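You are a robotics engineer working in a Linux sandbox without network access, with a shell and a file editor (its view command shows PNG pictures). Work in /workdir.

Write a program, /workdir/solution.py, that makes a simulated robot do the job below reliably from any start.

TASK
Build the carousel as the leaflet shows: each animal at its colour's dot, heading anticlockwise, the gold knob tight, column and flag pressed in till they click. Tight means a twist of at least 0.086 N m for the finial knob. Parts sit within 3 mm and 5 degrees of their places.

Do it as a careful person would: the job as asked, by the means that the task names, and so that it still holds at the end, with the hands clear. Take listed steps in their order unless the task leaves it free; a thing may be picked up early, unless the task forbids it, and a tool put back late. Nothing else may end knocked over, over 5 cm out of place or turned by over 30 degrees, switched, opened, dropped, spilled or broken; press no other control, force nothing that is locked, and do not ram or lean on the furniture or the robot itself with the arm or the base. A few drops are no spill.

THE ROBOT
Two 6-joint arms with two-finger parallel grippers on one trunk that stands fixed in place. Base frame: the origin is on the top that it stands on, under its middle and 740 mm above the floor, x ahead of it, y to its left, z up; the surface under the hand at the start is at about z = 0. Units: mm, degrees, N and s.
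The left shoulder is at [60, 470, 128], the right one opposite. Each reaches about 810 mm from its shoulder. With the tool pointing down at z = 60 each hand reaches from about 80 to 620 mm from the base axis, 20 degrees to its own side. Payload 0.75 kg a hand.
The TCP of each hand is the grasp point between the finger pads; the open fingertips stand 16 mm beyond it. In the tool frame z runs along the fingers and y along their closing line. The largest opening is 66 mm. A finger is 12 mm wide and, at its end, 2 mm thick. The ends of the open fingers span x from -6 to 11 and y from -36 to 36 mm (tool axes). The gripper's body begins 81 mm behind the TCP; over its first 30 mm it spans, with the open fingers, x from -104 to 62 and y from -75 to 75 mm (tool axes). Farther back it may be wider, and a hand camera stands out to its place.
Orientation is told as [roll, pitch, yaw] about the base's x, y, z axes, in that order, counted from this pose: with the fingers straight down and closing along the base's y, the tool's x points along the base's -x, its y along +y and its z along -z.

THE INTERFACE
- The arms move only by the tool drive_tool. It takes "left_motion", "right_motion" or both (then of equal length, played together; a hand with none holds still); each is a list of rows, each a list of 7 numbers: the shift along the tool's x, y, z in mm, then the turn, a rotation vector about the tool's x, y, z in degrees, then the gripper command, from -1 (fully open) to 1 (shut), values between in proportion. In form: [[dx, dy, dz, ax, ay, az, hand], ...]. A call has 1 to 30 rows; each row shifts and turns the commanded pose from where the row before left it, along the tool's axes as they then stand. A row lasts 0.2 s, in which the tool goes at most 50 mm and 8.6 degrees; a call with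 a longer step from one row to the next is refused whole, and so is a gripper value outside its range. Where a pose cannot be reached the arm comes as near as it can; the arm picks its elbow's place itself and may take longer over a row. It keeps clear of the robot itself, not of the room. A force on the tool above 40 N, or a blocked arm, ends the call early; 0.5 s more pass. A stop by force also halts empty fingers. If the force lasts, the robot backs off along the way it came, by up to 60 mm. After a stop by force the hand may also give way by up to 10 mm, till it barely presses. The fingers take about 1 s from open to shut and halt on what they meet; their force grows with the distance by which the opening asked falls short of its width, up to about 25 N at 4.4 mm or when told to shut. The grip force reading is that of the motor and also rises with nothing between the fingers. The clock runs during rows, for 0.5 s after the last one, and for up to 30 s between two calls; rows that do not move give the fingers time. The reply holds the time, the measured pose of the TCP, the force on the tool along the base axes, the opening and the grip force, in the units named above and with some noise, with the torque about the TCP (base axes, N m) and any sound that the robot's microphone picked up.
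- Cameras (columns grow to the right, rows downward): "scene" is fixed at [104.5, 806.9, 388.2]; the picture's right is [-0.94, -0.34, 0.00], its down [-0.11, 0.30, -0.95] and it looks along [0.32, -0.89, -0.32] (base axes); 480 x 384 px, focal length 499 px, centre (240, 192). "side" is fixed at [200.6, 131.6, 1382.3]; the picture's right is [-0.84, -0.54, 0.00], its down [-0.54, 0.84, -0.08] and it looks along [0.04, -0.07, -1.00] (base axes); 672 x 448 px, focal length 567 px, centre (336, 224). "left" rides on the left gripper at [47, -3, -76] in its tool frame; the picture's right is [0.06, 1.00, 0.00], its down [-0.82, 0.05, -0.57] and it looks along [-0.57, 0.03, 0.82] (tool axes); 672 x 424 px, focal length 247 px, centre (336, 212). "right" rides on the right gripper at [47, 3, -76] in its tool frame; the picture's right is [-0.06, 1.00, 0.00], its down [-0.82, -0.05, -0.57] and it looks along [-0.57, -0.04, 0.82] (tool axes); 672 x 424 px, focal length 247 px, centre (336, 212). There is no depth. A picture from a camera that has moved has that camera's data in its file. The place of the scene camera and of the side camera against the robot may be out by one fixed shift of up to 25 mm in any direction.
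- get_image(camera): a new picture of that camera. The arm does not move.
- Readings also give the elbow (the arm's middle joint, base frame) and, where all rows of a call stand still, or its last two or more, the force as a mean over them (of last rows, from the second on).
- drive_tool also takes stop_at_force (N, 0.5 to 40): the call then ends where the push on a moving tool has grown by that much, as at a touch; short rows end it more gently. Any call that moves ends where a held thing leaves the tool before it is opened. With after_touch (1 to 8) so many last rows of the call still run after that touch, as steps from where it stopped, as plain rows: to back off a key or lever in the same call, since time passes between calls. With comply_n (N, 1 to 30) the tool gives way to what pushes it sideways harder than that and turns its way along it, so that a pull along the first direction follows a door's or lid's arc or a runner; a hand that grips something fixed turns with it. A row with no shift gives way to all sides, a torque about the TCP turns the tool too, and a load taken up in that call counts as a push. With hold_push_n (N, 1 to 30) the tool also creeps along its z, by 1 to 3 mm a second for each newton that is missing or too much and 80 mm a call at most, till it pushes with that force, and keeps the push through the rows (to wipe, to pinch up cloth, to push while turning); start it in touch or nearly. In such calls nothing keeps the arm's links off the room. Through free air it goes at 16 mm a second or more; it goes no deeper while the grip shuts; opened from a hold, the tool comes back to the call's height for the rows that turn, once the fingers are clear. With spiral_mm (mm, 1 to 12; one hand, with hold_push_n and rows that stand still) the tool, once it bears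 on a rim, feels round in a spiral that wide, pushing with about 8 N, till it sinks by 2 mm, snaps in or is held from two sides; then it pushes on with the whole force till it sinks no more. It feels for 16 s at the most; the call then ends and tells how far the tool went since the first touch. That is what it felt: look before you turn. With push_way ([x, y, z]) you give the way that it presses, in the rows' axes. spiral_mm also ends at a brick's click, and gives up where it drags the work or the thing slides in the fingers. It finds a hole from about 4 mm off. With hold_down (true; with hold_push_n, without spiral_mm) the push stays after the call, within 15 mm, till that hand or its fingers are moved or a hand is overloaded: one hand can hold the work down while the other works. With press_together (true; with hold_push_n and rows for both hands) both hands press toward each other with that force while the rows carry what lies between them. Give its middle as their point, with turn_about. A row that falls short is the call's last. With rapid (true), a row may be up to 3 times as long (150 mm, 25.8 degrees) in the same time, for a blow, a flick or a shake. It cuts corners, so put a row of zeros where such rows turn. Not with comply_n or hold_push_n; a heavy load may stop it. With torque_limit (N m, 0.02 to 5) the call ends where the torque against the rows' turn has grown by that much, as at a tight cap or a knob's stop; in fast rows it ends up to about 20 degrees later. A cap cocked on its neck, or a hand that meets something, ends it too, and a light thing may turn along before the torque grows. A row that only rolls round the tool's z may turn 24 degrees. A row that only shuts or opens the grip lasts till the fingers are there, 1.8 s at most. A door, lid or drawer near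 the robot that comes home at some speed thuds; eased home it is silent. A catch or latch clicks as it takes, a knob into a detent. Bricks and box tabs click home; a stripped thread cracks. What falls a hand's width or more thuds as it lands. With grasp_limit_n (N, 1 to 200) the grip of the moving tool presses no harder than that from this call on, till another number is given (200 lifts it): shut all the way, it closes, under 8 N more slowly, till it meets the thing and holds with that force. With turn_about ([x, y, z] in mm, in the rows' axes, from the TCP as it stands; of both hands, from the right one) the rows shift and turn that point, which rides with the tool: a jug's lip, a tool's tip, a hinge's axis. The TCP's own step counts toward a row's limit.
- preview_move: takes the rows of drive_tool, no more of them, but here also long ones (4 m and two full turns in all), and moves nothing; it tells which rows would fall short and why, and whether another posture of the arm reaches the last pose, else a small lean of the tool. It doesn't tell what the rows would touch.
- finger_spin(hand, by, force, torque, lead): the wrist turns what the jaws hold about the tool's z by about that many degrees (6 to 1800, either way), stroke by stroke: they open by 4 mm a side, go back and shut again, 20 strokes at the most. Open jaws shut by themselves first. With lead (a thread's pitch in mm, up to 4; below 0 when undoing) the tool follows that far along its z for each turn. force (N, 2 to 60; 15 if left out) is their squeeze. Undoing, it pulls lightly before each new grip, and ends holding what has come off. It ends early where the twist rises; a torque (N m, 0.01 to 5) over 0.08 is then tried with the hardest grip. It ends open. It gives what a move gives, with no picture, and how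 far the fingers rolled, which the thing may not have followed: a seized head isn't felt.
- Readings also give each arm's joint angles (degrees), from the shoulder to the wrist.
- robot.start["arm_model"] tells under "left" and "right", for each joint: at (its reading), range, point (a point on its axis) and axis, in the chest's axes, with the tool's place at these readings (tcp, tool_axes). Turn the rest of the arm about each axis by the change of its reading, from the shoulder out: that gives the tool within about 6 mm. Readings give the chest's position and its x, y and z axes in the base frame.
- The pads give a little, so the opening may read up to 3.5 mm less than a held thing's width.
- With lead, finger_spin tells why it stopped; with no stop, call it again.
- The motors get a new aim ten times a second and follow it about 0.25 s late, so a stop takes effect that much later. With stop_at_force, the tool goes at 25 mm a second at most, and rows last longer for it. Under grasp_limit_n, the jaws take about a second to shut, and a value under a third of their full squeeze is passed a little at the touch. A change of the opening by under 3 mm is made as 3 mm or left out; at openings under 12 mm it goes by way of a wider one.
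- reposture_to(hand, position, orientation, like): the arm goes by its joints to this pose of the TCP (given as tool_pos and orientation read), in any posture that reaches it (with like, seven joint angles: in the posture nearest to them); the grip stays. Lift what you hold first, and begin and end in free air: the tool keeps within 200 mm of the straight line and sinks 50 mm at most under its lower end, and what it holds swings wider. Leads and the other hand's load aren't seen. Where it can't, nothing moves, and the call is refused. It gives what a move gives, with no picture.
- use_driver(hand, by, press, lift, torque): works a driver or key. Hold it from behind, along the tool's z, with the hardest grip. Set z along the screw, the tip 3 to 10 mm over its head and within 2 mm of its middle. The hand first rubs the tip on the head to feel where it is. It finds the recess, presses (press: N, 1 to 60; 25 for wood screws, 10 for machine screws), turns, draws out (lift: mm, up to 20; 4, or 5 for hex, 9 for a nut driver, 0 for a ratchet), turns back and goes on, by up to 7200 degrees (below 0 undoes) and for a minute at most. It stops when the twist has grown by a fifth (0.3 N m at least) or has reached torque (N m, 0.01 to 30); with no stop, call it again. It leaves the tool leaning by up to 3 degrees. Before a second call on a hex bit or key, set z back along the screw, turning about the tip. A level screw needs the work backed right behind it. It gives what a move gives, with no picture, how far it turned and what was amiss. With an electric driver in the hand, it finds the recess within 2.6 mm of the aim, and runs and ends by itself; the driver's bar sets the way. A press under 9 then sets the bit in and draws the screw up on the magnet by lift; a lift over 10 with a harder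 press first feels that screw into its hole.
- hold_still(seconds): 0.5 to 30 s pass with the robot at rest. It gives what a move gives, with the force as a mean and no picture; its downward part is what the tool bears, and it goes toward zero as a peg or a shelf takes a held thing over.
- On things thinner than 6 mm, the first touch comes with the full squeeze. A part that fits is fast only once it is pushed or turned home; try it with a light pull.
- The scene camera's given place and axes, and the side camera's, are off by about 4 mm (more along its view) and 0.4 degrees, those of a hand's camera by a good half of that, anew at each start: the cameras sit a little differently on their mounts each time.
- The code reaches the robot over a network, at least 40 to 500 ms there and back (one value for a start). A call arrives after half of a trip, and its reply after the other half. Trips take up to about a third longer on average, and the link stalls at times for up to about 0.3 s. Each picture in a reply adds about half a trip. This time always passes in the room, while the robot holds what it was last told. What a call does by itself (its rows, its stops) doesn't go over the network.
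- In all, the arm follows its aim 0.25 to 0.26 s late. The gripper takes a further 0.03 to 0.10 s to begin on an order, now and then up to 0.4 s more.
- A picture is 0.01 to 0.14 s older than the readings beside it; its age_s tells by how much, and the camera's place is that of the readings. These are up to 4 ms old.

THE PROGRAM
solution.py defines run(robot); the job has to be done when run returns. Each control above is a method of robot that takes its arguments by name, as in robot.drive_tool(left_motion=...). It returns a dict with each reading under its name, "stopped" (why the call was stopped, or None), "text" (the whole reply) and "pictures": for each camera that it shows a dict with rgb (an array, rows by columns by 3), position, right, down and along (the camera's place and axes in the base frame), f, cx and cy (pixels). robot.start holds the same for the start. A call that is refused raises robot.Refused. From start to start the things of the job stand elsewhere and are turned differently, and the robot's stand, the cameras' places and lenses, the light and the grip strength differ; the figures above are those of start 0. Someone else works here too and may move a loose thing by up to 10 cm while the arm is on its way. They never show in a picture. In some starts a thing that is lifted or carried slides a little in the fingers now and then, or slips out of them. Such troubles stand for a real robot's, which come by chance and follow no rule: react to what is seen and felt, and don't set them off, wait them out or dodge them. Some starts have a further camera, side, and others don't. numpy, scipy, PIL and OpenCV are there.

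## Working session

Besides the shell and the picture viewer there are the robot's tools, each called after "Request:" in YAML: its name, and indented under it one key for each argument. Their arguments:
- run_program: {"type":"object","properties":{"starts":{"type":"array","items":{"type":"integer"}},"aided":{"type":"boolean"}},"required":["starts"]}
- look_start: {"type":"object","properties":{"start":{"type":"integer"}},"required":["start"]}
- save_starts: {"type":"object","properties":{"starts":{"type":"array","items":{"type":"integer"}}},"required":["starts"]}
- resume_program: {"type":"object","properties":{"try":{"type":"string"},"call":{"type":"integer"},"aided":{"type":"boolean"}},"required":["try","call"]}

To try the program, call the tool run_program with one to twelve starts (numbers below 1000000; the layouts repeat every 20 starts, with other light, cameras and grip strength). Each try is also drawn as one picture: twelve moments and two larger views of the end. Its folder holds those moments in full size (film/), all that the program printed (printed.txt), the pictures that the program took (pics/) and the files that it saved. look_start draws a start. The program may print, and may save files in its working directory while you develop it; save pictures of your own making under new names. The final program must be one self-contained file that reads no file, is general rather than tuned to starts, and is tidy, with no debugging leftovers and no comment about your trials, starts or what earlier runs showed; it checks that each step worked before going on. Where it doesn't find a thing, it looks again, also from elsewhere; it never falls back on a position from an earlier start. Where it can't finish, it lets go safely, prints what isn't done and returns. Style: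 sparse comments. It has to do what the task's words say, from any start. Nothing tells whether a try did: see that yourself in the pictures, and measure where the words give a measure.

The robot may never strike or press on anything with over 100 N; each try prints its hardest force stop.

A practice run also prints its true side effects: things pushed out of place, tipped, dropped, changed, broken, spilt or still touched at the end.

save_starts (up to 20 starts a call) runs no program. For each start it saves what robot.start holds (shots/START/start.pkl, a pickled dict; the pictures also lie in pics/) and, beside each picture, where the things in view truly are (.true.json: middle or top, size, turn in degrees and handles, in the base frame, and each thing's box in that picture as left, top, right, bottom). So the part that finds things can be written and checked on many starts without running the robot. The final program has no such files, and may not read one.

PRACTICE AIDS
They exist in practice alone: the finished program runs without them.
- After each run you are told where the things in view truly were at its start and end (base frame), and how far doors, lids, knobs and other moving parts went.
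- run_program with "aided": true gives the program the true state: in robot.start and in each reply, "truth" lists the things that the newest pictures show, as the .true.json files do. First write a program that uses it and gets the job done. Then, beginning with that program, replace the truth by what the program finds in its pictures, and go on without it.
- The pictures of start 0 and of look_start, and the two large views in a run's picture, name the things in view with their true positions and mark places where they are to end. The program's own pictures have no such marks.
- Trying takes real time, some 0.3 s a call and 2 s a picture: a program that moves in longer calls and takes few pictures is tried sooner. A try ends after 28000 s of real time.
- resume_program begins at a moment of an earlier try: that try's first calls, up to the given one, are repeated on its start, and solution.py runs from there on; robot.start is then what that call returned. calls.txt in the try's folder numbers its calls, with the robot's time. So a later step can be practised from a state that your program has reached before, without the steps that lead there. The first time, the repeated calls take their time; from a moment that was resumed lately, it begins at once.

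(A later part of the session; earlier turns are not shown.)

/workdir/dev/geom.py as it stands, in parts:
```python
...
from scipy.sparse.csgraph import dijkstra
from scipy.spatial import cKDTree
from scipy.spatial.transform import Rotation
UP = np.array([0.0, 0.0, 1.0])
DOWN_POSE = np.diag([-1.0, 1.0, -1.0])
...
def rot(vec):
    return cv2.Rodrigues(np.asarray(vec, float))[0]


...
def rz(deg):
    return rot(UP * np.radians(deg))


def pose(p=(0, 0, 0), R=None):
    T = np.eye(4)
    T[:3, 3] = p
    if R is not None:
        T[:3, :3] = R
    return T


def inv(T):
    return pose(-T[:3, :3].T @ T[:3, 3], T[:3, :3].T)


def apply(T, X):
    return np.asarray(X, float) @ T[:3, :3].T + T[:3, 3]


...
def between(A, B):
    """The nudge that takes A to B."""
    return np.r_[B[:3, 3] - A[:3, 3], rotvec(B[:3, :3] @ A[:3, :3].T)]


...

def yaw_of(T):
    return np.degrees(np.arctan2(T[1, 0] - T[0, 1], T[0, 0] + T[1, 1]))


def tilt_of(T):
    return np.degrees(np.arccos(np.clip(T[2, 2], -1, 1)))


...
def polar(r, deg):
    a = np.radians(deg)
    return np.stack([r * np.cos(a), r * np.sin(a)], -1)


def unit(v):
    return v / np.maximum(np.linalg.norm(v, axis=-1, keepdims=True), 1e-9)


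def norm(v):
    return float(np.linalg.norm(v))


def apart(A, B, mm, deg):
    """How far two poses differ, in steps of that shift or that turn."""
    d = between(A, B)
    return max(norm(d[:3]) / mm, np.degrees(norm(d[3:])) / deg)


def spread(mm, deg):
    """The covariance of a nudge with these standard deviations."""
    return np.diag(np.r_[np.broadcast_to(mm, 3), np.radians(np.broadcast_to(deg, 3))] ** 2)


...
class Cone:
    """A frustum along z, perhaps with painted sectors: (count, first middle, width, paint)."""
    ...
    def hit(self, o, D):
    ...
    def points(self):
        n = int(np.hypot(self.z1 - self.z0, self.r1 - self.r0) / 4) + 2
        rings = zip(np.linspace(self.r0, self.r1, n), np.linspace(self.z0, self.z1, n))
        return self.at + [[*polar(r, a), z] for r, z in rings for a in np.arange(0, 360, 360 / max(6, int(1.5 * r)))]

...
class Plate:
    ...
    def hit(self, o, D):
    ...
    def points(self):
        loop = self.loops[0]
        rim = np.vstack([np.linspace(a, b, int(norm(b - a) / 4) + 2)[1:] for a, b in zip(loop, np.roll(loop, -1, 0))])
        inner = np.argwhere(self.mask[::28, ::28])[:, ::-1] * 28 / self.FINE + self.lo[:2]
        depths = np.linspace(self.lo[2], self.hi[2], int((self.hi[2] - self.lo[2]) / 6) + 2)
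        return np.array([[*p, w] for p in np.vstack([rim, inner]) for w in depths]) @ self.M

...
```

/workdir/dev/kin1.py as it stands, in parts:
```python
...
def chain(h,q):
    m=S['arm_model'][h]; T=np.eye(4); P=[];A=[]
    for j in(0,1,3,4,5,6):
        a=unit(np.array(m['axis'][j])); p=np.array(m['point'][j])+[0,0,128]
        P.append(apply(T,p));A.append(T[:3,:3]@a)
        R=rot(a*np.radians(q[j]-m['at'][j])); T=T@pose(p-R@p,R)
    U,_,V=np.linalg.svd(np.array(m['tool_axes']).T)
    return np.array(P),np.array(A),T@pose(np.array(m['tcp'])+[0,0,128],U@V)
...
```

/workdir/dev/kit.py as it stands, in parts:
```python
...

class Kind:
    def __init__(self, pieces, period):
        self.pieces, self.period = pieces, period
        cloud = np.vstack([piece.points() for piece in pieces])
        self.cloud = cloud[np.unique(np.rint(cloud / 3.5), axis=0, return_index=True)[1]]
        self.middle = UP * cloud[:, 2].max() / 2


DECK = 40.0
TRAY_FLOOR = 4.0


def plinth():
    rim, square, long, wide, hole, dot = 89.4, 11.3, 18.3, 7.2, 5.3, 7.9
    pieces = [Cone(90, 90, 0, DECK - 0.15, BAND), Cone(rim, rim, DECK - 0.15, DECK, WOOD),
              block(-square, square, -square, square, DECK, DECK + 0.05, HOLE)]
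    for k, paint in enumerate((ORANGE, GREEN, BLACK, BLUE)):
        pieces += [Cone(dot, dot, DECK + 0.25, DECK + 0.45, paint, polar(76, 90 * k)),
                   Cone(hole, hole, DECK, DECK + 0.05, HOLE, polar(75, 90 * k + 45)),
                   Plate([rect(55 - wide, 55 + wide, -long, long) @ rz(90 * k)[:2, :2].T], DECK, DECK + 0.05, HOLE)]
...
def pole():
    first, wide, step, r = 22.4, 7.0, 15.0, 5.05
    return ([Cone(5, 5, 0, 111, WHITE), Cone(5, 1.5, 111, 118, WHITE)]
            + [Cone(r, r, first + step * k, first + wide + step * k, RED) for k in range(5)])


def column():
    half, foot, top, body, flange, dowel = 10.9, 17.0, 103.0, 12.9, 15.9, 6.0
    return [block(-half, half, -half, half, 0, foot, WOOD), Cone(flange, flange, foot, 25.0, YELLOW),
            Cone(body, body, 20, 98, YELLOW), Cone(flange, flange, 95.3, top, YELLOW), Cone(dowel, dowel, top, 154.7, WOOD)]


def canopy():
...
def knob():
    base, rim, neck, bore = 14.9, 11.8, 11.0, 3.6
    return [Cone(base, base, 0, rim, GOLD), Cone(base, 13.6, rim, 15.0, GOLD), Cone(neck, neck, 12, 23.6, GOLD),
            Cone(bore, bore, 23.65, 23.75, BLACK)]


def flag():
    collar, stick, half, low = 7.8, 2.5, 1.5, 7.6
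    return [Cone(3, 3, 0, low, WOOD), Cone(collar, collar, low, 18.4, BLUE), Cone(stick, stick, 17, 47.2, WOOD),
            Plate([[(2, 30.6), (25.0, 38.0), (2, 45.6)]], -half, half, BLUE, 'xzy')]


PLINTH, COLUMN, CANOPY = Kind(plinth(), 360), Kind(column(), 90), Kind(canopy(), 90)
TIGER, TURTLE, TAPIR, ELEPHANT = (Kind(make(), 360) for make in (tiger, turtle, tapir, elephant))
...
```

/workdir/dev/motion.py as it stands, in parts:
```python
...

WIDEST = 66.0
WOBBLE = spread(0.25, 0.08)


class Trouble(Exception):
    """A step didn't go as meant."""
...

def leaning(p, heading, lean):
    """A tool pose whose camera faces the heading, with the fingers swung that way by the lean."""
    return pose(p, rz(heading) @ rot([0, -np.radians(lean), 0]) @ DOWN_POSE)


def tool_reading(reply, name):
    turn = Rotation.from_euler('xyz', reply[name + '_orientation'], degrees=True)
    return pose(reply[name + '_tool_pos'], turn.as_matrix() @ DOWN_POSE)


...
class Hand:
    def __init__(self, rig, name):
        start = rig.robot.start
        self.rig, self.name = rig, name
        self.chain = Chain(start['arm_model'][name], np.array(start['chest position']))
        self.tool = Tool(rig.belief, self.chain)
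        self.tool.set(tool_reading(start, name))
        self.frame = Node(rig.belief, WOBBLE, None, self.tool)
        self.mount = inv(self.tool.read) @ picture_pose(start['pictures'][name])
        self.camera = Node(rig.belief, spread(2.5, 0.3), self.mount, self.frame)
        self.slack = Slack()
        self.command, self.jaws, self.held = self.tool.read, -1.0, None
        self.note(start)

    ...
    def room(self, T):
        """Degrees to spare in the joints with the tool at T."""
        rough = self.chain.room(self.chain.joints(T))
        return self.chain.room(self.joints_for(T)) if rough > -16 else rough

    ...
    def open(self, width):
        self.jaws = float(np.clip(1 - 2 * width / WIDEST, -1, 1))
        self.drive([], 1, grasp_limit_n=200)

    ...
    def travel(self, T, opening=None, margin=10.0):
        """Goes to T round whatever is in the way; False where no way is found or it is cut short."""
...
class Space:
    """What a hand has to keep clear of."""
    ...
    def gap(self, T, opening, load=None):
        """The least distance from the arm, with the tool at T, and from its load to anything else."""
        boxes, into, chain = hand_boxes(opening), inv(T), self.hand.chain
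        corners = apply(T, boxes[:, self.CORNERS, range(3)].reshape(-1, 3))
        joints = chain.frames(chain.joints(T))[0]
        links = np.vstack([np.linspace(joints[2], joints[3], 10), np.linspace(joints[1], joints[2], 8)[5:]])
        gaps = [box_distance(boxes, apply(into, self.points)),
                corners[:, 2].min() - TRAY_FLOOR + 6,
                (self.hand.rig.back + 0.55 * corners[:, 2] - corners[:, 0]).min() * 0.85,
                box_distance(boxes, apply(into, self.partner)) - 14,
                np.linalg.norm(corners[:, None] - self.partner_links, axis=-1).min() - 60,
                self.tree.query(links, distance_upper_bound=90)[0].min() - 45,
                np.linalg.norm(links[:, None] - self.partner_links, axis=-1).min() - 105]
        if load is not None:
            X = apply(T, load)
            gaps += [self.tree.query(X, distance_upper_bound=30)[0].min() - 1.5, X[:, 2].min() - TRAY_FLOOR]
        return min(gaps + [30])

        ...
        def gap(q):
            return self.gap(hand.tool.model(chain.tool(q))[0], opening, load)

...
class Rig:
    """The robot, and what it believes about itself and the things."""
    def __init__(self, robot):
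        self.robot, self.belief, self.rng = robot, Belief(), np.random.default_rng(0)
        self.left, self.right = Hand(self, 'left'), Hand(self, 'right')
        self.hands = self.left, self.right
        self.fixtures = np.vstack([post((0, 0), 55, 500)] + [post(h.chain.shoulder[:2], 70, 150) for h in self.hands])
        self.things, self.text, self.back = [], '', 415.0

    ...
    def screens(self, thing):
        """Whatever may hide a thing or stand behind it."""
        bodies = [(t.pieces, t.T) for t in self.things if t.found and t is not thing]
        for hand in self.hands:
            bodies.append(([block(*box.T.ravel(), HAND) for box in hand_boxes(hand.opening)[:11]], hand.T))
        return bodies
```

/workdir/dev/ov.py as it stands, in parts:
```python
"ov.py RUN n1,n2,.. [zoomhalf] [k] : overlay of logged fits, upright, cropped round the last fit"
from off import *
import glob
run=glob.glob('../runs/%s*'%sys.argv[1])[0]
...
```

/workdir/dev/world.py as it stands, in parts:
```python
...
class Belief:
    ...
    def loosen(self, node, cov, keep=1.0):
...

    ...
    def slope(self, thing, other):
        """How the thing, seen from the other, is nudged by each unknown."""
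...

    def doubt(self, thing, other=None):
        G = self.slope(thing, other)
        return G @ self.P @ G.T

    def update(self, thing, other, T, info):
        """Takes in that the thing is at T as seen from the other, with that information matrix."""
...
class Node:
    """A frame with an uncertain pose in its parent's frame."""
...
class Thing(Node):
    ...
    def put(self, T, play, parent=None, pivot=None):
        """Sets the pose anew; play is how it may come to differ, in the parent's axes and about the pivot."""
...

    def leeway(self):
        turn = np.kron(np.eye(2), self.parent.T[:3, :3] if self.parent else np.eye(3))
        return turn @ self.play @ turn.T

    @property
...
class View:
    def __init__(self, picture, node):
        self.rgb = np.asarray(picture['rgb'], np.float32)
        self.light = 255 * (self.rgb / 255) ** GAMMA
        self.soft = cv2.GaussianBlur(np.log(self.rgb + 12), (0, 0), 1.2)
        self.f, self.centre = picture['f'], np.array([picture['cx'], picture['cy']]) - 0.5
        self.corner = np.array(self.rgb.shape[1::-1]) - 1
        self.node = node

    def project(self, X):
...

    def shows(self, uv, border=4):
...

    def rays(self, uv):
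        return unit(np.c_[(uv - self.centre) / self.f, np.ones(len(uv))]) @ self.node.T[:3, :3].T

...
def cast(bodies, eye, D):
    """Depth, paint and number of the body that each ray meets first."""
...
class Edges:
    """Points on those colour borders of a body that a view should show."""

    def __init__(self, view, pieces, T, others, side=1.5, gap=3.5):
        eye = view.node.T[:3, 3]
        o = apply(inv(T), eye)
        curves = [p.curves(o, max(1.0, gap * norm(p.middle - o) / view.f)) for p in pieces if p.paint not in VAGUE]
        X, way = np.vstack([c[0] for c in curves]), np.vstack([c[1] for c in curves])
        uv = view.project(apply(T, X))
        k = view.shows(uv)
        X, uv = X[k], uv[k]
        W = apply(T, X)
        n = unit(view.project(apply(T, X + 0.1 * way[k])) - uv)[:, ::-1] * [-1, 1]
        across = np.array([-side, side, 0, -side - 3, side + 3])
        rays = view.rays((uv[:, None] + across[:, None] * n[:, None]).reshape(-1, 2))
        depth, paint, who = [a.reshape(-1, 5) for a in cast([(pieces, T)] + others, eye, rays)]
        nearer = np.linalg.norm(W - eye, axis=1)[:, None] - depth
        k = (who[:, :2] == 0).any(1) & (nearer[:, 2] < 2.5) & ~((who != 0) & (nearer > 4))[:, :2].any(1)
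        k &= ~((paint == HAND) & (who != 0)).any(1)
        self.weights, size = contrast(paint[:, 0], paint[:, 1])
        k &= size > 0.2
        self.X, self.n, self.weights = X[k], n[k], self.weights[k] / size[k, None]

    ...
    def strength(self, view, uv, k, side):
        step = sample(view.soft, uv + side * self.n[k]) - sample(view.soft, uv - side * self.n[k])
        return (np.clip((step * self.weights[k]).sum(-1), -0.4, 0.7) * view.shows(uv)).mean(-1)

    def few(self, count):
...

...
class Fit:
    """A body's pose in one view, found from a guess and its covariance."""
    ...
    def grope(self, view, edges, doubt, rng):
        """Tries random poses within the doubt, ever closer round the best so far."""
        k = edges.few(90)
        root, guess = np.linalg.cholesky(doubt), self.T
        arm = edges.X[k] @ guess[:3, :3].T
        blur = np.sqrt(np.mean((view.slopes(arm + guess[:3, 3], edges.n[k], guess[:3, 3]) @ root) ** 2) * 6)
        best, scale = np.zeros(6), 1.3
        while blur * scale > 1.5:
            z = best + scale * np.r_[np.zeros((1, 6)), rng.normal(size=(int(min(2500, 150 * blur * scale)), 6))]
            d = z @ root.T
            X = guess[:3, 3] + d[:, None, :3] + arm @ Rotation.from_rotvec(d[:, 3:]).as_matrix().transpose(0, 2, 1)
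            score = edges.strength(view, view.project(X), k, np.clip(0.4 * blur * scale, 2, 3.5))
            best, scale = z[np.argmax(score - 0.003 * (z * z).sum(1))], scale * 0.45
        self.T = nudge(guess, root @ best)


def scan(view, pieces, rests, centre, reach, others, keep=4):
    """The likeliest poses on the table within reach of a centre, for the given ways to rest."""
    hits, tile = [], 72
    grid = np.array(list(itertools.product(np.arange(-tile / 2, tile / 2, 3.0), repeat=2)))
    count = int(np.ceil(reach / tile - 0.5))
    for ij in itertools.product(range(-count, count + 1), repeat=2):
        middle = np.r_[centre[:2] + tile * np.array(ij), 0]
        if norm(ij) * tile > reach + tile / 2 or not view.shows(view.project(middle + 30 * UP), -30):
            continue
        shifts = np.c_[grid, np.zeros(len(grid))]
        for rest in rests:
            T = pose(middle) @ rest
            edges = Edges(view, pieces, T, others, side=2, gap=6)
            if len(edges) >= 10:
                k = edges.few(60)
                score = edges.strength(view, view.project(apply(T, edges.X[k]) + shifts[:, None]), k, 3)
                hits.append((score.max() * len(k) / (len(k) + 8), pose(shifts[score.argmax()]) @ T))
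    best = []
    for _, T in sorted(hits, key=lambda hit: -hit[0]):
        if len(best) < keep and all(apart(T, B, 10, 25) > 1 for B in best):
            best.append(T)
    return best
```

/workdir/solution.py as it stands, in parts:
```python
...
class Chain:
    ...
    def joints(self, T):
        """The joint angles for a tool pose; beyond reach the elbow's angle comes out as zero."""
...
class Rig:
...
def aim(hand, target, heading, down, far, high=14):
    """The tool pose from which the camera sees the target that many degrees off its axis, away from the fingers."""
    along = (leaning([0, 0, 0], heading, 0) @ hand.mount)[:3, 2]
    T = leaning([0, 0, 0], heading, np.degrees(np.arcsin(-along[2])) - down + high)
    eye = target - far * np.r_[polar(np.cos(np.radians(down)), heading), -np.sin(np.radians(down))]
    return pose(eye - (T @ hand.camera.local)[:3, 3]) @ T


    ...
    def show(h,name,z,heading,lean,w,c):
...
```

View /tmp/m_tiger.png

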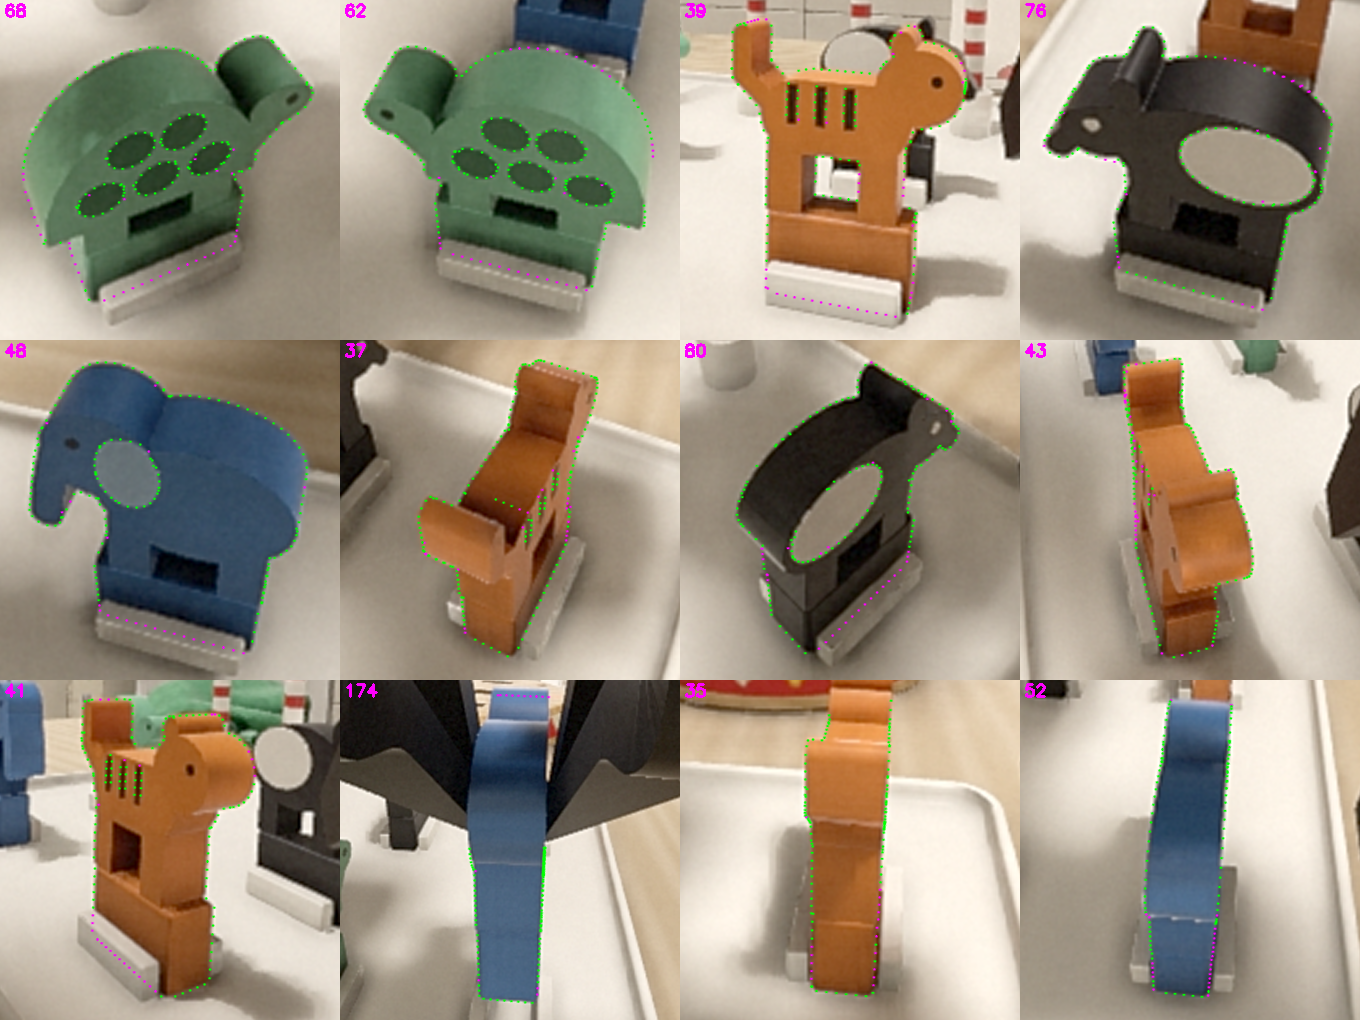

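```bash
cd /workdir/dev
python3 - <<'E'
s=open('world.py').read()
s=s.replace('''    def doubt(self, thing, other=None):
        G = self.slope(thing, other)
        return G @ self.P @ G.T
''','''    def doubt(self, thing, other, loose=()):
        G = self.slope(thing, other)
        return G @ self.P @ G.T + sum(G[:, node.cols] @ node.play @ G[:, node.cols].T for node in loose)
''')
s=s.replace('''    def leeway(self):
        turn = np.kron(np.eye(2), self.parent.T[:3, :3] if self.parent else np.eye(3))
        return turn @ self.play @ turn.T
''','''    def stack(self):
        """The thing and those that it sits in."""
        return [self] + (self.parent.stack() if isinstance(self.parent, Thing) else [])
''')
s=s.replace("        self.node = node\n","        self.node, self.covered = node, None\n")
s=s.replace('''    def rays(self, uv):''','''    def cover(self, bodies):
        """Marks what these bodies take up of the picture."""
        grid = np.stack(np.meshgrid(*[np.arange(0, n + 4, 4) for n in self.corner]), -1)
        who = cast(bodies, self.node.T[:3, 3], self.rays(grid.reshape(-1, 2)))[2]
        self.covered = (who >= 0).reshape(grid.shape[:2])

    def free(self, uv):
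        cell = np.clip(uv / 4 + 0.5, 0, self.corner // 4).astype(int)
        return self.shows(uv) & ~self.covered[cell[..., 1], cell[..., 0]]

    def rays(self, uv):''')
s=s.replace("return (np.clip((step * self.weights[k]).sum(-1), -0.4, 0.7) * view.shows(uv)).mean(-1)","return np.clip((step * self.weights[k]).sum(-1), -0.4, 0.7)")
s=s.replace("score = edges.strength(view, view.project(X), k, np.clip(0.4 * blur * scale, 2, 3.5))","uv = view.project(X)\n            score = (edges.strength(view, uv, k, np.clip(0.4 * blur * scale, 2, 3.5)) * view.shows(uv)).mean(1)")
s=s[:s.index('def scan(')]+'''def scan(view, pieces, rests, centre, reach, keep):
    """The likeliest poses within reach of a centre, for the given ways to rest."""
    hits, count = [], int(np.ceil(reach / 60))
    tile = 2 * reach / count
    shifts = np.array([(x, y, 0) for x, y in itertools.product(np.arange(-tile / 2, tile / 2, 3.5), repeat=2)])
    for ij in itertools.product(np.arange(count) - (count - 1) / 2, repeat=2):
        middle = centre + tile * np.r_[ij, 0]
        near = shifts[on_table(middle + shifts) & view.shows(view.project(middle + shifts), -40)]
        for rest in rests if len(near) else []:
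            T = pose(middle) @ rest
            edges = Edges(view, pieces, T, [], side=2, gap=5, border=-120)
            if len(edges) < 10:
                continue
            k = edges.few(50)
            uv = view.project(apply(T, edges.X[k]) + near[:, None])
            free = view.free(uv)
            score = (edges.strength(view, uv, k, 2.5) * free).sum(1) / (0.5 * free.sum(1) + 0.5 * len(k) + 6)
            for _ in range(2):
                hits.append((score.max(), pose(near[score.argmax()]) @ T))
                score[np.linalg.norm(near - near[score.argmax()], axis=1) < 25] = -1
    best = []
    for _, T in sorted(hits, key=lambda hit: -hit[0])[:200]:
        if len(best) < keep and all(apart(T, B, 12, 20) > 1 for B in best):
            best.append(T)
    return best


def on_table(X):
    return (X[..., 0] > 60) & (X[..., 0] < 500) & (abs(X[..., 1]) < 620)
'''
s=s.replace("def __init__(self, view, pieces, T, others, side=1.5, gap=3.5):","def __init__(self, view, pieces, T, others, side=1.5, gap=3.5, border=4):").replace("        k = view.shows(uv)\n","        k = view.shows(uv, border)\n")
open('world.py','w').write(s)

s=open('geom.py').read()
s=s.replace("from scipy.spatial import cKDTree","from scipy.spatial import ConvexHull, cKDTree")
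s=s.replace('''def yaw_of(T):''','''def above(T, by):
    return pose(UP * by) @ T


def behind(T, by):
    return T @ pose(-UP * by)


def leaning(p, heading, lean):
    """A tool pose whose camera faces the heading, with the fingers swung that way by the lean."""
    return pose(p, rz(heading) @ rot([0, -np.radians(lean), 0]) @ DOWN_POSE)


def yaw_of(T):''')
open('geom.py','w').write(s)
s=open('motion.py').read()
a=s.index('def leaning'); b=s.index('def tool_reading'); s=s[:a]+s[b:]
s=s.replace("""                corners[:, 2].min() - TRAY_FLOOR + 6,
""","""                corners[:, 2].min() - self.hand.rig.floor + 6,
""").replace("self.things, self.text, self.back = [], '', 415.0","self.things, self.text, self.back, self.floor = [], '', 415.0, TALLEST")
s=s.replace("WIDEST = 66.0\n","WIDEST = 66.0\nTALLEST = 175.0\n")
s=s.replace("        self.frame = Node(rig.belief, WOBBLE, None, self.tool)\n","        self.frame = Node(rig.belief, WOBBLE, None, self.tool)\n")
open('motion.py','w').write(s)

s=open('kit.py').read()
a=s.index('class Kind'); b=s.index('DECK = 40')
s=s[:a]+'''class Kind:
    """A part's shape; it looks the same after a turn by period (0: round), and much the same after twin."""

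    def __init__(self, pieces, period, twin=360, step=15):
        self.pieces, self.period, self.twin, self.step = pieces, period, twin, step
        cloud = np.vstack([piece.points() for piece in pieces])
        self.cloud = cloud[np.unique(np.rint(cloud / 3.5), axis=0, return_index=True)[1]]
        self.middle = UP * cloud[:, 2].max() / 2
        self.hull = cloud[ConvexHull(cloud).vertices]

    def resting(self, R):
        """That attitude, on the ground and with the part's middle over the origin."""
        return pose(-np.r_[(R @ self.middle)[:2], (self.hull @ R[2]).min()], R)

    def upright(self):
        return [pose(R=rz(yaw)) for yaw in np.arange(0, min(self.period, self.twin) or 1, self.step)]


'''+s[b:]
a=s.index('PLINTH, COLUMN')
s=s[:a]+'''PLINTH, CANOPY = Kind(plinth(), 360, twin=90, step=6), Kind(canopy(), 90, twin=45, step=5)
TIGER, TURTLE, TAPIR, ELEPHANT = (Kind(make(), 360) for make in (tiger, turtle, tapir, elephant))
COLUMN, POLE, KNOB, FLAG = Kind(column(), 90, step=90), Kind(pole(), 0), Kind(knob(), 0), Kind(flag(), 360, step=24)
'''
s=s.replace("22.4, 7.0, 15.0, 5.05","22.4, 7.0, 15.1, 5.05").replace("Cone(5, 1.5, 111","Cone(5, 1.2, 111")
open('kit.py','w').write(s)
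E
cat > sight.py <<'E'
from motion import *


# ---------------------------------------------------------------- looking

STANDING = spread([2.5, 2.5, 0.3], [0.3, 0.3, 2.5])
UNKNOWN = spread([40, 40, 2.0], [0.3, 0.3, 20])
GRIPPED = spread([2.0, 0.5, 2.0], [1.2, 4.0, 1.2])
SEATED = spread([0.3, 0.3, 1.0], [0.5, 0.5, 0.8])


def see(rig, view, thing, least=0.5, start=None):
    """Fits a thing near where it is believed to be and takes that in; None if too little of it would show."""
    belief, camera = rig.belief, view.node
    fit = Fit(view, thing.pieces, thing.T, belief.doubt(thing, camera, thing.stack()), rig.screens(thing), rig.rng, start)
    if fit.count < 25:
        return None
    if fit.quality < least:
        return False
    away = between(thing.T, fit.seen)
    fit.shock = away @ np.linalg.solve(np.eye(6) + fit.info @ belief.doubt(thing, camera), fit.info @ away)
    if fit.shock > 40:
        for node in thing.stack():
            belief.loosen(node, node.play)
    belief.update(thing, camera, fit.seen, fit.info)
    return True


def look(rig, hand, *things):
    view = rig.view(hand)
    return [see(rig, view, thing) for thing in things]


def spot(rig, view, thing, rests, centre, reach, play=UNKNOWN):
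    """Searches a picture for a thing and takes in the best match, if that is good enough."""
    belief, camera, kind, before = rig.belief, view.node, thing.kind, thing.T
    thing.found = False
    view.cover(rig.screens(thing))

    def trial(T, start=None):
        thing.put(T, play)
        ray, pinned = unit(thing.middle - camera.T[:3, 3]), np.zeros((6, 6))
        pinned[:3, :3], pinned[5, 5] = (np.eye(3) - np.outer(ray, ray)) / 3 ** 2, np.radians(0.5 * kind.step) ** -2
        doubt = np.linalg.inv(np.linalg.inv(belief.doubt(thing, camera)) + pinned)
        fit = Fit(view, thing.pieces, T, doubt, rig.screens(thing), rig.rng, start)
        return fit.quality * fit.count / (fit.count + 8), T, fit

    trials = [trial(T) for T in scan(view, thing.pieces, rests, centre, reach, 5)]
    if trials:
        _, T, fit = max(trials, key=lambda t: t[0])
        turns = [pose(R=rz(yaw)) for yaw in np.arange(kind.twin, kind.period, kind.twin)]
        trials += [trial(T @ turn, fit.T @ turn) for turn in turns]
        score, T, fit = max(trials, key=lambda t: t[0])
        if score > 0.55 and fit.count >= 25:
            thing.put(T, play)
            belief.update(thing, camera, fit.seen, fit.info)
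            thing.play = STANDING
            return True
    thing.put(before, play)
    thing.found = False
    return False


def aim(hand, target, heading, down, far, high=14):
    """The tool pose from which the camera sees the target that many degrees off its axis, away from the fingers."""
    along = (leaning([0, 0, 0], heading, 0) @ hand.mount)[:3, 2]
    T = leaning([0, 0, 0], heading, np.degrees(np.arcsin(-along[2])) - down + high)
    eye = target - far * np.r_[polar(np.cos(np.radians(down)), heading), -np.sin(np.radians(down))]
    return pose(eye - (T @ hand.camera.local)[:3, 3]) @ T


def bearing(hand, point):
    d = point - hand.chain.shoulder
    return np.degrees(np.arctan2(d[1], d[0]))


def park(hand):
    side = np.sign(hand.chain.shoulder[1])
    T = leaning([215, 330 * side, 270], -40 * side, 10)
    if apart(hand.T, T, 30, 15) > 1 and not hand.travel(T, WIDEST if not hand.held else None):
        raise Trouble(f'the {hand.name} arm finds no way out')


def overlook(hand, point, turn, down, far):
    """Takes the camera to about that view of a point, or to the nearest that it can."""
    space = Space(hand)
    for swing, lower, farther in sorted(itertools.product((0, -15, 15, -30, 30), (0, -10, 10, -20), (0, 30, 60, 100)),
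                                        key=lambda way: abs(way[0]) / 15 + abs(way[1]) / 10 + way[2] / 30):
        T = aim(hand, point, bearing(hand, point) + turn + swing, down + lower, far + farther)
        if hand.room(T) > 3 and space.gap(T, WIDEST) > 15 and hand.travel(T, WIDEST, 15):
            return True
    return False
E
cat > devlog.py <<'E'
from sight import *
import pickle,time
np.set_printoptions(suppress=True,linewidth=170,precision=2)
LOG=[]; CALLS=[]; OUT=open('out.txt','w',buffering=1)
def say(*a): print(*a,file=OUT)
_call=Rig.call
def call(self,control,**k):
    r=_call(self,control,**k)
    self.n=getattr(self,'n',0)+1
    if 'time' in r: self.time=r['time']; self.last={a:b for a,b in r.items() if a!='pictures'}
    if 'truth' in r: self.truth=r['truth']
    ex=[l for l in r['text'].split('\n') if not l.startswith(('left_','right_','chest','time','left joints','right joints','taken'))]
    if ex: say('   #%d'%self.n,ex)
    if control=='get_image': LOG.append(dict(n=self.n,tag=getattr(self,'tag',''),rep=dict(r),last=getattr(self,'last',None),fits=[]))
    return r
Rig.call=call
_drive=Hand.drive
def drive(self,*a,**k):
    r=_drive(self,*a,**k); l=self.rig.last
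    CALLS.append((self.rig.n,self.name,self.chain.joints(self.command),self.q,self.force,np.array(l[self.name+'_wrist_torque']),r)); return r
Hand.drive=drive
_fit=Fit.__init__
def fit_init(self,*a,**k):
    _fit(self,*a,**k); Fit.last=self; Fit.all.append(self)
Fit.__init__=fit_init; Fit.all=[]
def state(rig,view): LOG[-1].update(cam=view.node.T,tools={x.name:(x.T,x.opening) for x in rig.hands},things={t.name:t.T for t in rig.things if t.found})
_see=see
def see(rig,view,thing,*a,**k):
    T0=thing.T; r=_see(rig,view,thing,*a,**k); f=Fit.last; d=between(T0,thing.T); Fit.all=[]
    if r is not None: say('     see #%d'%LOG[-1]['n'],[h.name for h in rig.hands if h.camera is view.node][0][0],thing.name,r,f.count,round(f.quality,2),d[:3],np.degrees(d[3:]),'chi %.0f'%getattr(f,'shock',-1))
    if hasattr(f,'good'): LOG[-1]['fits'].append((thing.name,view.project(apply(thing.T if r else f.T,f.edges.X)),f.good))
    state(rig,view)
    return r
_spot=spot
def spot(rig,view,thing,*a,**k):
    Fit.all=[]; t0=time.time(); r=_spot(rig,view,thing,*a,**k)
    say('     spot #%d'%LOG[-1]['n'],thing.name,r,thing.middle,'yaw %.0f tilt %.0f'%(yaw_of(thing.T),tilt_of(thing.T)),[(f.count,round(float(f.quality),2)) for f in Fit.all],'%.1fs'%(time.time()-t0))
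    if Fit.all:
        f=max(Fit.all,key=lambda f:f.quality*f.count/(f.count+8))
        if hasattr(f,'good'): LOG[-1]['fits'].append((thing.name,view.project(apply(thing.T if r else f.T,f.edges.X)),f.good))
    Fit.all=[]; state(rig,view); return r
E
cat > x3.py <<'E'
from devlog import *
def run(robot):
    try: work(robot)
    finally: pickle.dump(LOG,open('log.pkl','wb')); pickle.dump(CALLS,open('calls.pkl','wb'))
def work(robot):
    rig=Rig(robot); L,R=rig.hands
    names=[('plinth',PLINTH),('canopy',CANOPY),('column',COLUMN),('tiger',TIGER),('turtle',TURTLE),('tapir',TAPIR),('elephant',ELEPHANT)]+[('pole%d'%i,POLE) for i in range(4)]+[('flag',FLAG),('knob',KNOB)]
    rig.things=[Thing(rig.belief,n,k) for n,k in names]; pl=rig.things[0]
    park(R)
    c=np.array([290,20,0.])
    overlook(L,c,0,65,300); rig.tag='first'
    spot(rig,rig.view(L),pl,PLINTH.upright(),c,170,spread([40,40,.3],[.1,.1,20]))
    if not pl.found: return
    pl.play=spread([2.5,2.5,.05],[.03,.03,2])
    for h,s in((L,1),(R,-1)):
        for turn,dn,d in((0,65,290),(45,50,280),(-40,50,280),(10,35,300),(-15,80,270)):
            rig.tag='cal'
            if overlook(h,pl.middle,s*turn,dn,d): look(rig,h,pl)
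        c=np.array([310,s*270,2.])
        for turn,dn in((0,55),(s*40,55)):
            overlook(h,c,turn,dn,310); rig.tag='tray'; v=rig.view(h)
            for t in rig.things:
                if t.found: see(rig,v,t)
            for t in rig.things:
                if not t.found: spot(rig,v,t,t.kind.upright(),c,180)
        park(h)
    for t in rig.things: say(t.name,t.found,t.T[:3,3],round(yaw_of(t.T),1))
E
python3 build.py geom kin kit world motion sight devlog x3 && python3 -c "import ast;ast.parse(open('../solution.py').read())"
```

```text
(no output)
```

Request:
run_program:
  starts: [1,7,10,11]
  aided: true

```text
start 1: the program ran to its end; ended at 93 s after 33 calls; force stops 0; side effects: none; picture: runs/008_start1/film.png
truly, at the start (base frame, mm): carousel plinth middle [322.0, 47.0, 20.0], turned -22.0 degrees; wooden elephant middle [242.0, 361.0, 37.0], turned -90.0 degrees; wooden tiger middle [242.0, 255.0, 37.0], turned -90.0 degrees; wooden turtle middle [307.0, 362.0, 33.0], turned -90.0 degrees; wooden tapir middle [307.0, 251.0, 36.0], turned -90.0 degrees; striped pole middle [392.0, 394.0, 63.0], turned 180.0 degrees; striped pole middle [392.0, 338.0, 63.0], turned 180.0 degrees; striped pole middle [392.0, 282.0, 63.0], turned 180.0 degrees; striped pole middle [392.0, 226.0, 63.0], turned 180.0 degrees; carousel canopy middle [347.0, -281.0, 24.0], turned -177.0 degrees; centre column middle [244.0, -167.0, 82.0], turned -97.0 degrees; finial knob middle [216.0, -245.0, 16.0], turned 173.0 degrees; pennant flag middle [216.0, -329.0, 28.0], turned -97.0 degrees; carousel parts tray middle [322.0, 310.0, 13.0], turned -90.0 degrees; carousel parts tray middle [316.0, -257.0, 10.0], turned -97.0 degrees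; carousel leaflet middle [588.0, 42.0, 133.0], turned -93.0 degrees
truly, at the end (base frame, mm): carousel plinth middle [322.0, 47.0, 20.0], turned -22.0 degrees; wooden elephant middle [242.0, 361.0, 37.0], turned -90.0 degrees; wooden tiger middle [242.0, 255.0, 37.0], turned -90.0 degrees; wooden turtle middle [307.0, 362.0, 33.0], turned -90.0 degrees; wooden tapir middle [307.0, 251.0, 36.0], turned -90.0 degrees; striped pole middle [392.0, 394.0, 63.0], turned 180.0 degrees; striped pole middle [392.0, 338.0, 63.0], turned 180.0 degrees; striped pole middle [392.0, 282.0, 63.0], turned 180.0 degrees; striped pole middle [392.0, 226.0, 63.0], turned 180.0 degrees; carousel canopy middle [347.0, -281.0, 24.0], turned -177.0 degrees; centre column middle [244.0, -167.0, 82.0], turned -97.0 degrees; finial knob middle [216.0, -245.0, 16.0], turned 173.0 degrees; pennant flag middle [216.0, -329.0, 28.0], turned -97.0 degrees; carousel parts tray middle [322.0, 310.0, 13.0], turned -90.0 degrees; carousel parts tray middle [316.0, -257.0, 10.0], turned -97.0 degrees

start 7: the program ran to its end; ended at 92 s after 33 calls; force stops 0; side effects: none; picture: runs/008_start7/film.png
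truly, at the start (base frame, mm): carousel plinth middle [315.0, 77.0, 20.0], turned -168.0 degrees; wooden elephant middle [207.0, 410.0, 37.0], turned -91.0 degrees; wooden tiger middle [206.0, 304.0, 37.0], turned -91.0 degrees; wooden turtle middle [272.0, 410.0, 33.0], turned -91.0 degrees; wooden tapir middle [271.0, 299.0, 36.0], turned -91.0 degrees; striped pole middle [358.0, 441.0, 63.0], turned 179.0 degrees; striped pole middle [357.0, 385.0, 63.0], turned 179.0 degrees; striped pole middle [356.0, 329.0, 63.0], turned 179.0 degrees; striped pole middle [355.0, 273.0, 63.0], turned 179.0 degrees; carousel canopy middle [294.0, -204.0, 24.0], turned -167.0 degrees; centre column middle [172.0, -111.0, 82.0], turned -87.0 degrees; finial knob middle [159.0, -191.0, 16.0], turned -177.0 degrees; pennant flag middle [173.0, -275.0, 28.0], turned -87.0 degrees; carousel parts tray middle [286.0, 358.0, 13.0], turned -91.0 degrees; carousel parts tray middle [259.0, -186.0, 10.0], turned -87.0 degrees; carousel leaflet middle [542.0, 33.0, 133.0], turned -91.0 degrees
truly, at the end (base frame, mm): carousel plinth middle [315.0, 77.0, 20.0], turned -168.0 degrees; wooden elephant middle [207.0, 410.0, 37.0], turned -91.0 degrees; wooden tiger middle [206.0, 304.0, 37.0], turned -91.0 degrees; wooden turtle middle [272.0, 410.0, 33.0], turned -91.0 degrees; wooden tapir middle [271.0, 299.0, 36.0], turned -91.0 degrees; striped pole middle [358.0, 441.0, 63.0], turned 179.0 degrees; striped pole middle [357.0, 385.0, 63.0], turned 179.0 degrees; striped pole middle [356.0, 329.0, 63.0], turned 179.0 degrees; striped pole middle [355.0, 273.0, 63.0], turned 179.0 degrees; carousel canopy middle [294.0, -204.0, 24.0], turned -167.0 degrees; centre column middle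 [172.0, -111.0, 82.0], turned -87.0 degrees; finial knob middle [159.0, -191.0, 16.0], turned -177.0 degrees; pennant flag middle [173.0, -275.0, 28.0], turned -87.0 degrees; carousel parts tray middle [286.0, 358.0, 13.0], turned -91.0 degrees; carousel parts tray middle [259.0, -186.0, 10.0], turned -87.0 degrees

start 10: the program ran to its end; ended at 108 s after 33 calls; force stops 0; side effects: none; picture: runs/008_start10/film.png
truly, at the start (base frame, mm): carousel plinth middle [248.0, -52.0, 20.0], turned -15.0 degrees; wooden elephant middle [242.0, 261.0, 37.0], turned -90.0 degrees; wooden tiger middle [242.0, 155.0, 37.0], turned -90.0 degrees; wooden turtle middle [307.0, 262.0, 33.0], turned -90.0 degrees; wooden tapir middle [307.0, 151.0, 36.0], turned -90.0 degrees; striped pole middle [392.0, 294.0, 63.0], turned 180.0 degrees; striped pole middle [392.0, 238.0, 63.0], turned 180.0 degrees; striped pole middle [392.0, 182.0, 63.0], turned 180.0 degrees; striped pole middle [392.0, 126.0, 63.0], turned 180.0 degrees; carousel canopy middle [360.0, -386.0, 24.0], turned -175.0 degrees; centre column middle [254.0, -276.0, 82.0], turned -95.0 degrees; finial knob middle [228.0, -354.0, 16.0], turned 175.0 degrees; pennant flag middle [231.0, -438.0, 28.0], turned -95.0 degrees; carousel parts tray middle [322.0, 210.0, 13.0], turned -90.0 degrees; carousel leaflet middle [593.0, -87.0, 133.0], turned -92.0 degrees; carousel parts tray middle [328.0, -363.0, 10.0], turned -95.0 degrees
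truly, at the end (base frame, mm): carousel plinth middle [248.0, -52.0, 20.0], turned -15.0 degrees; wooden elephant middle [242.0, 261.0, 37.0], turned -90.0 degrees; wooden tiger middle [242.0, 155.0, 37.0], turned -90.0 degrees; wooden turtle middle [307.0, 262.0, 33.0], turned -90.0 degrees; wooden tapir middle [307.0, 151.0, 36.0], turned -90.0 degrees; striped pole middle [392.0, 294.0, 63.0], turned 180.0 degrees; striped pole middle [392.0, 238.0, 63.0], turned 180.0 degrees; striped pole middle [392.0, 182.0, 63.0], turned 180.0 degrees; striped pole middle [392.0, 126.0, 63.0], turned 180.0 degrees; carousel canopy middle [360.0, -386.0, 24.0], turned -175.0 degrees; centre column middle [254.0, -276.0, 82.0], turned -95.0 degrees; finial knob middle [228.0, -354.0, 16.0], turned 175.0 degrees; pennant flag middle [231.0, -438.0, 28.0], turned -95.0 degrees; carousel parts tray middle [328.0, -363.0, 10.0], turned -95.0 degrees; carousel parts tray middle [322.0, 210.0, 13.0], turned -90.0 degrees

start 11: the program ran to its end; ended at 107 s after 33 calls; force stops 0; side effects: none; picture: runs/008_start11/film.png
truly, at the start (base frame, mm): carousel plinth middle [200.0, 91.0, 20.0], turned -99.0 degrees; wooden elephant middle [211.0, 400.0, 37.0], turned -91.0 degrees; wooden tiger middle [209.0, 294.0, 37.0], turned -91.0 degrees; wooden turtle middle [276.0, 400.0, 33.0], turned -91.0 degrees; wooden tapir middle [273.0, 289.0, 36.0], turned -91.0 degrees; striped pole middle [361.0, 430.0, 63.0], turned 179.0 degrees; striped pole middle [360.0, 374.0, 63.0], turned 179.0 degrees; striped pole middle [359.0, 318.0, 63.0], turned 179.0 degrees; striped pole middle [358.0, 262.0, 63.0], turned 179.0 degrees; carousel canopy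 middle [284.0, -224.0, 24.0], turned -170.0 degrees; centre column middle [168.0, -124.0, 82.0], turned -90.0 degrees; finial knob middle [150.0, -204.0, 16.0], turned -180.0 degrees; pennant flag middle [161.0, -288.0, 28.0], turned -90.0 degrees; carousel parts tray middle [250.0, -204.0, 10.0], turned -90.0 degrees; carousel leaflet middle [547.0, 80.0, 133.0], turned -90.0 degrees; carousel parts tray middle [290.0, 348.0, 13.0], turned -91.0 degrees
truly, at the end (base frame, mm): carousel plinth middle [200.0, 91.0, 20.0], turned -99.0 degrees; wooden elephant middle [211.0, 400.0, 37.0], turned -91.0 degrees; wooden tiger middle [209.0, 294.0, 37.0], turned -91.0 degrees; wooden turtle middle [276.0, 400.0, 33.0], turned -91.0 degrees; wooden tapir middle [273.0, 289.0, 36.0], turned -91.0 degrees; striped pole middle [361.0, 430.0, 63.0], turned 179.0 degrees; striped pole middle [360.0, 374.0, 63.0], turned 179.0 degrees; striped pole middle [359.0, 318.0, 63.0], turned 179.0 degrees; striped pole middle [358.0, 262.0, 63.0], turned 179.0 degrees; carousel canopy middle [284.0, -224.0, 24.0], turned -170.0 degrees; centre column middle [168.0, -124.0, 82.0], turned -90.0 degrees; finial knob middle [150.0, -204.0, 16.0], turned -180.0 degrees; pennant flag middle [161.0, -288.0, 28.0], turned -90.0 degrees; carousel parts tray middle [290.0, 348.0, 13.0], turned -91.0 degrees; carousel parts tray middle [250.0, -204.0, 10.0], turned -90.0 degrees; carousel leaflet middle [547.0, 80.0, 133.0], turned -90.0 degrees
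```

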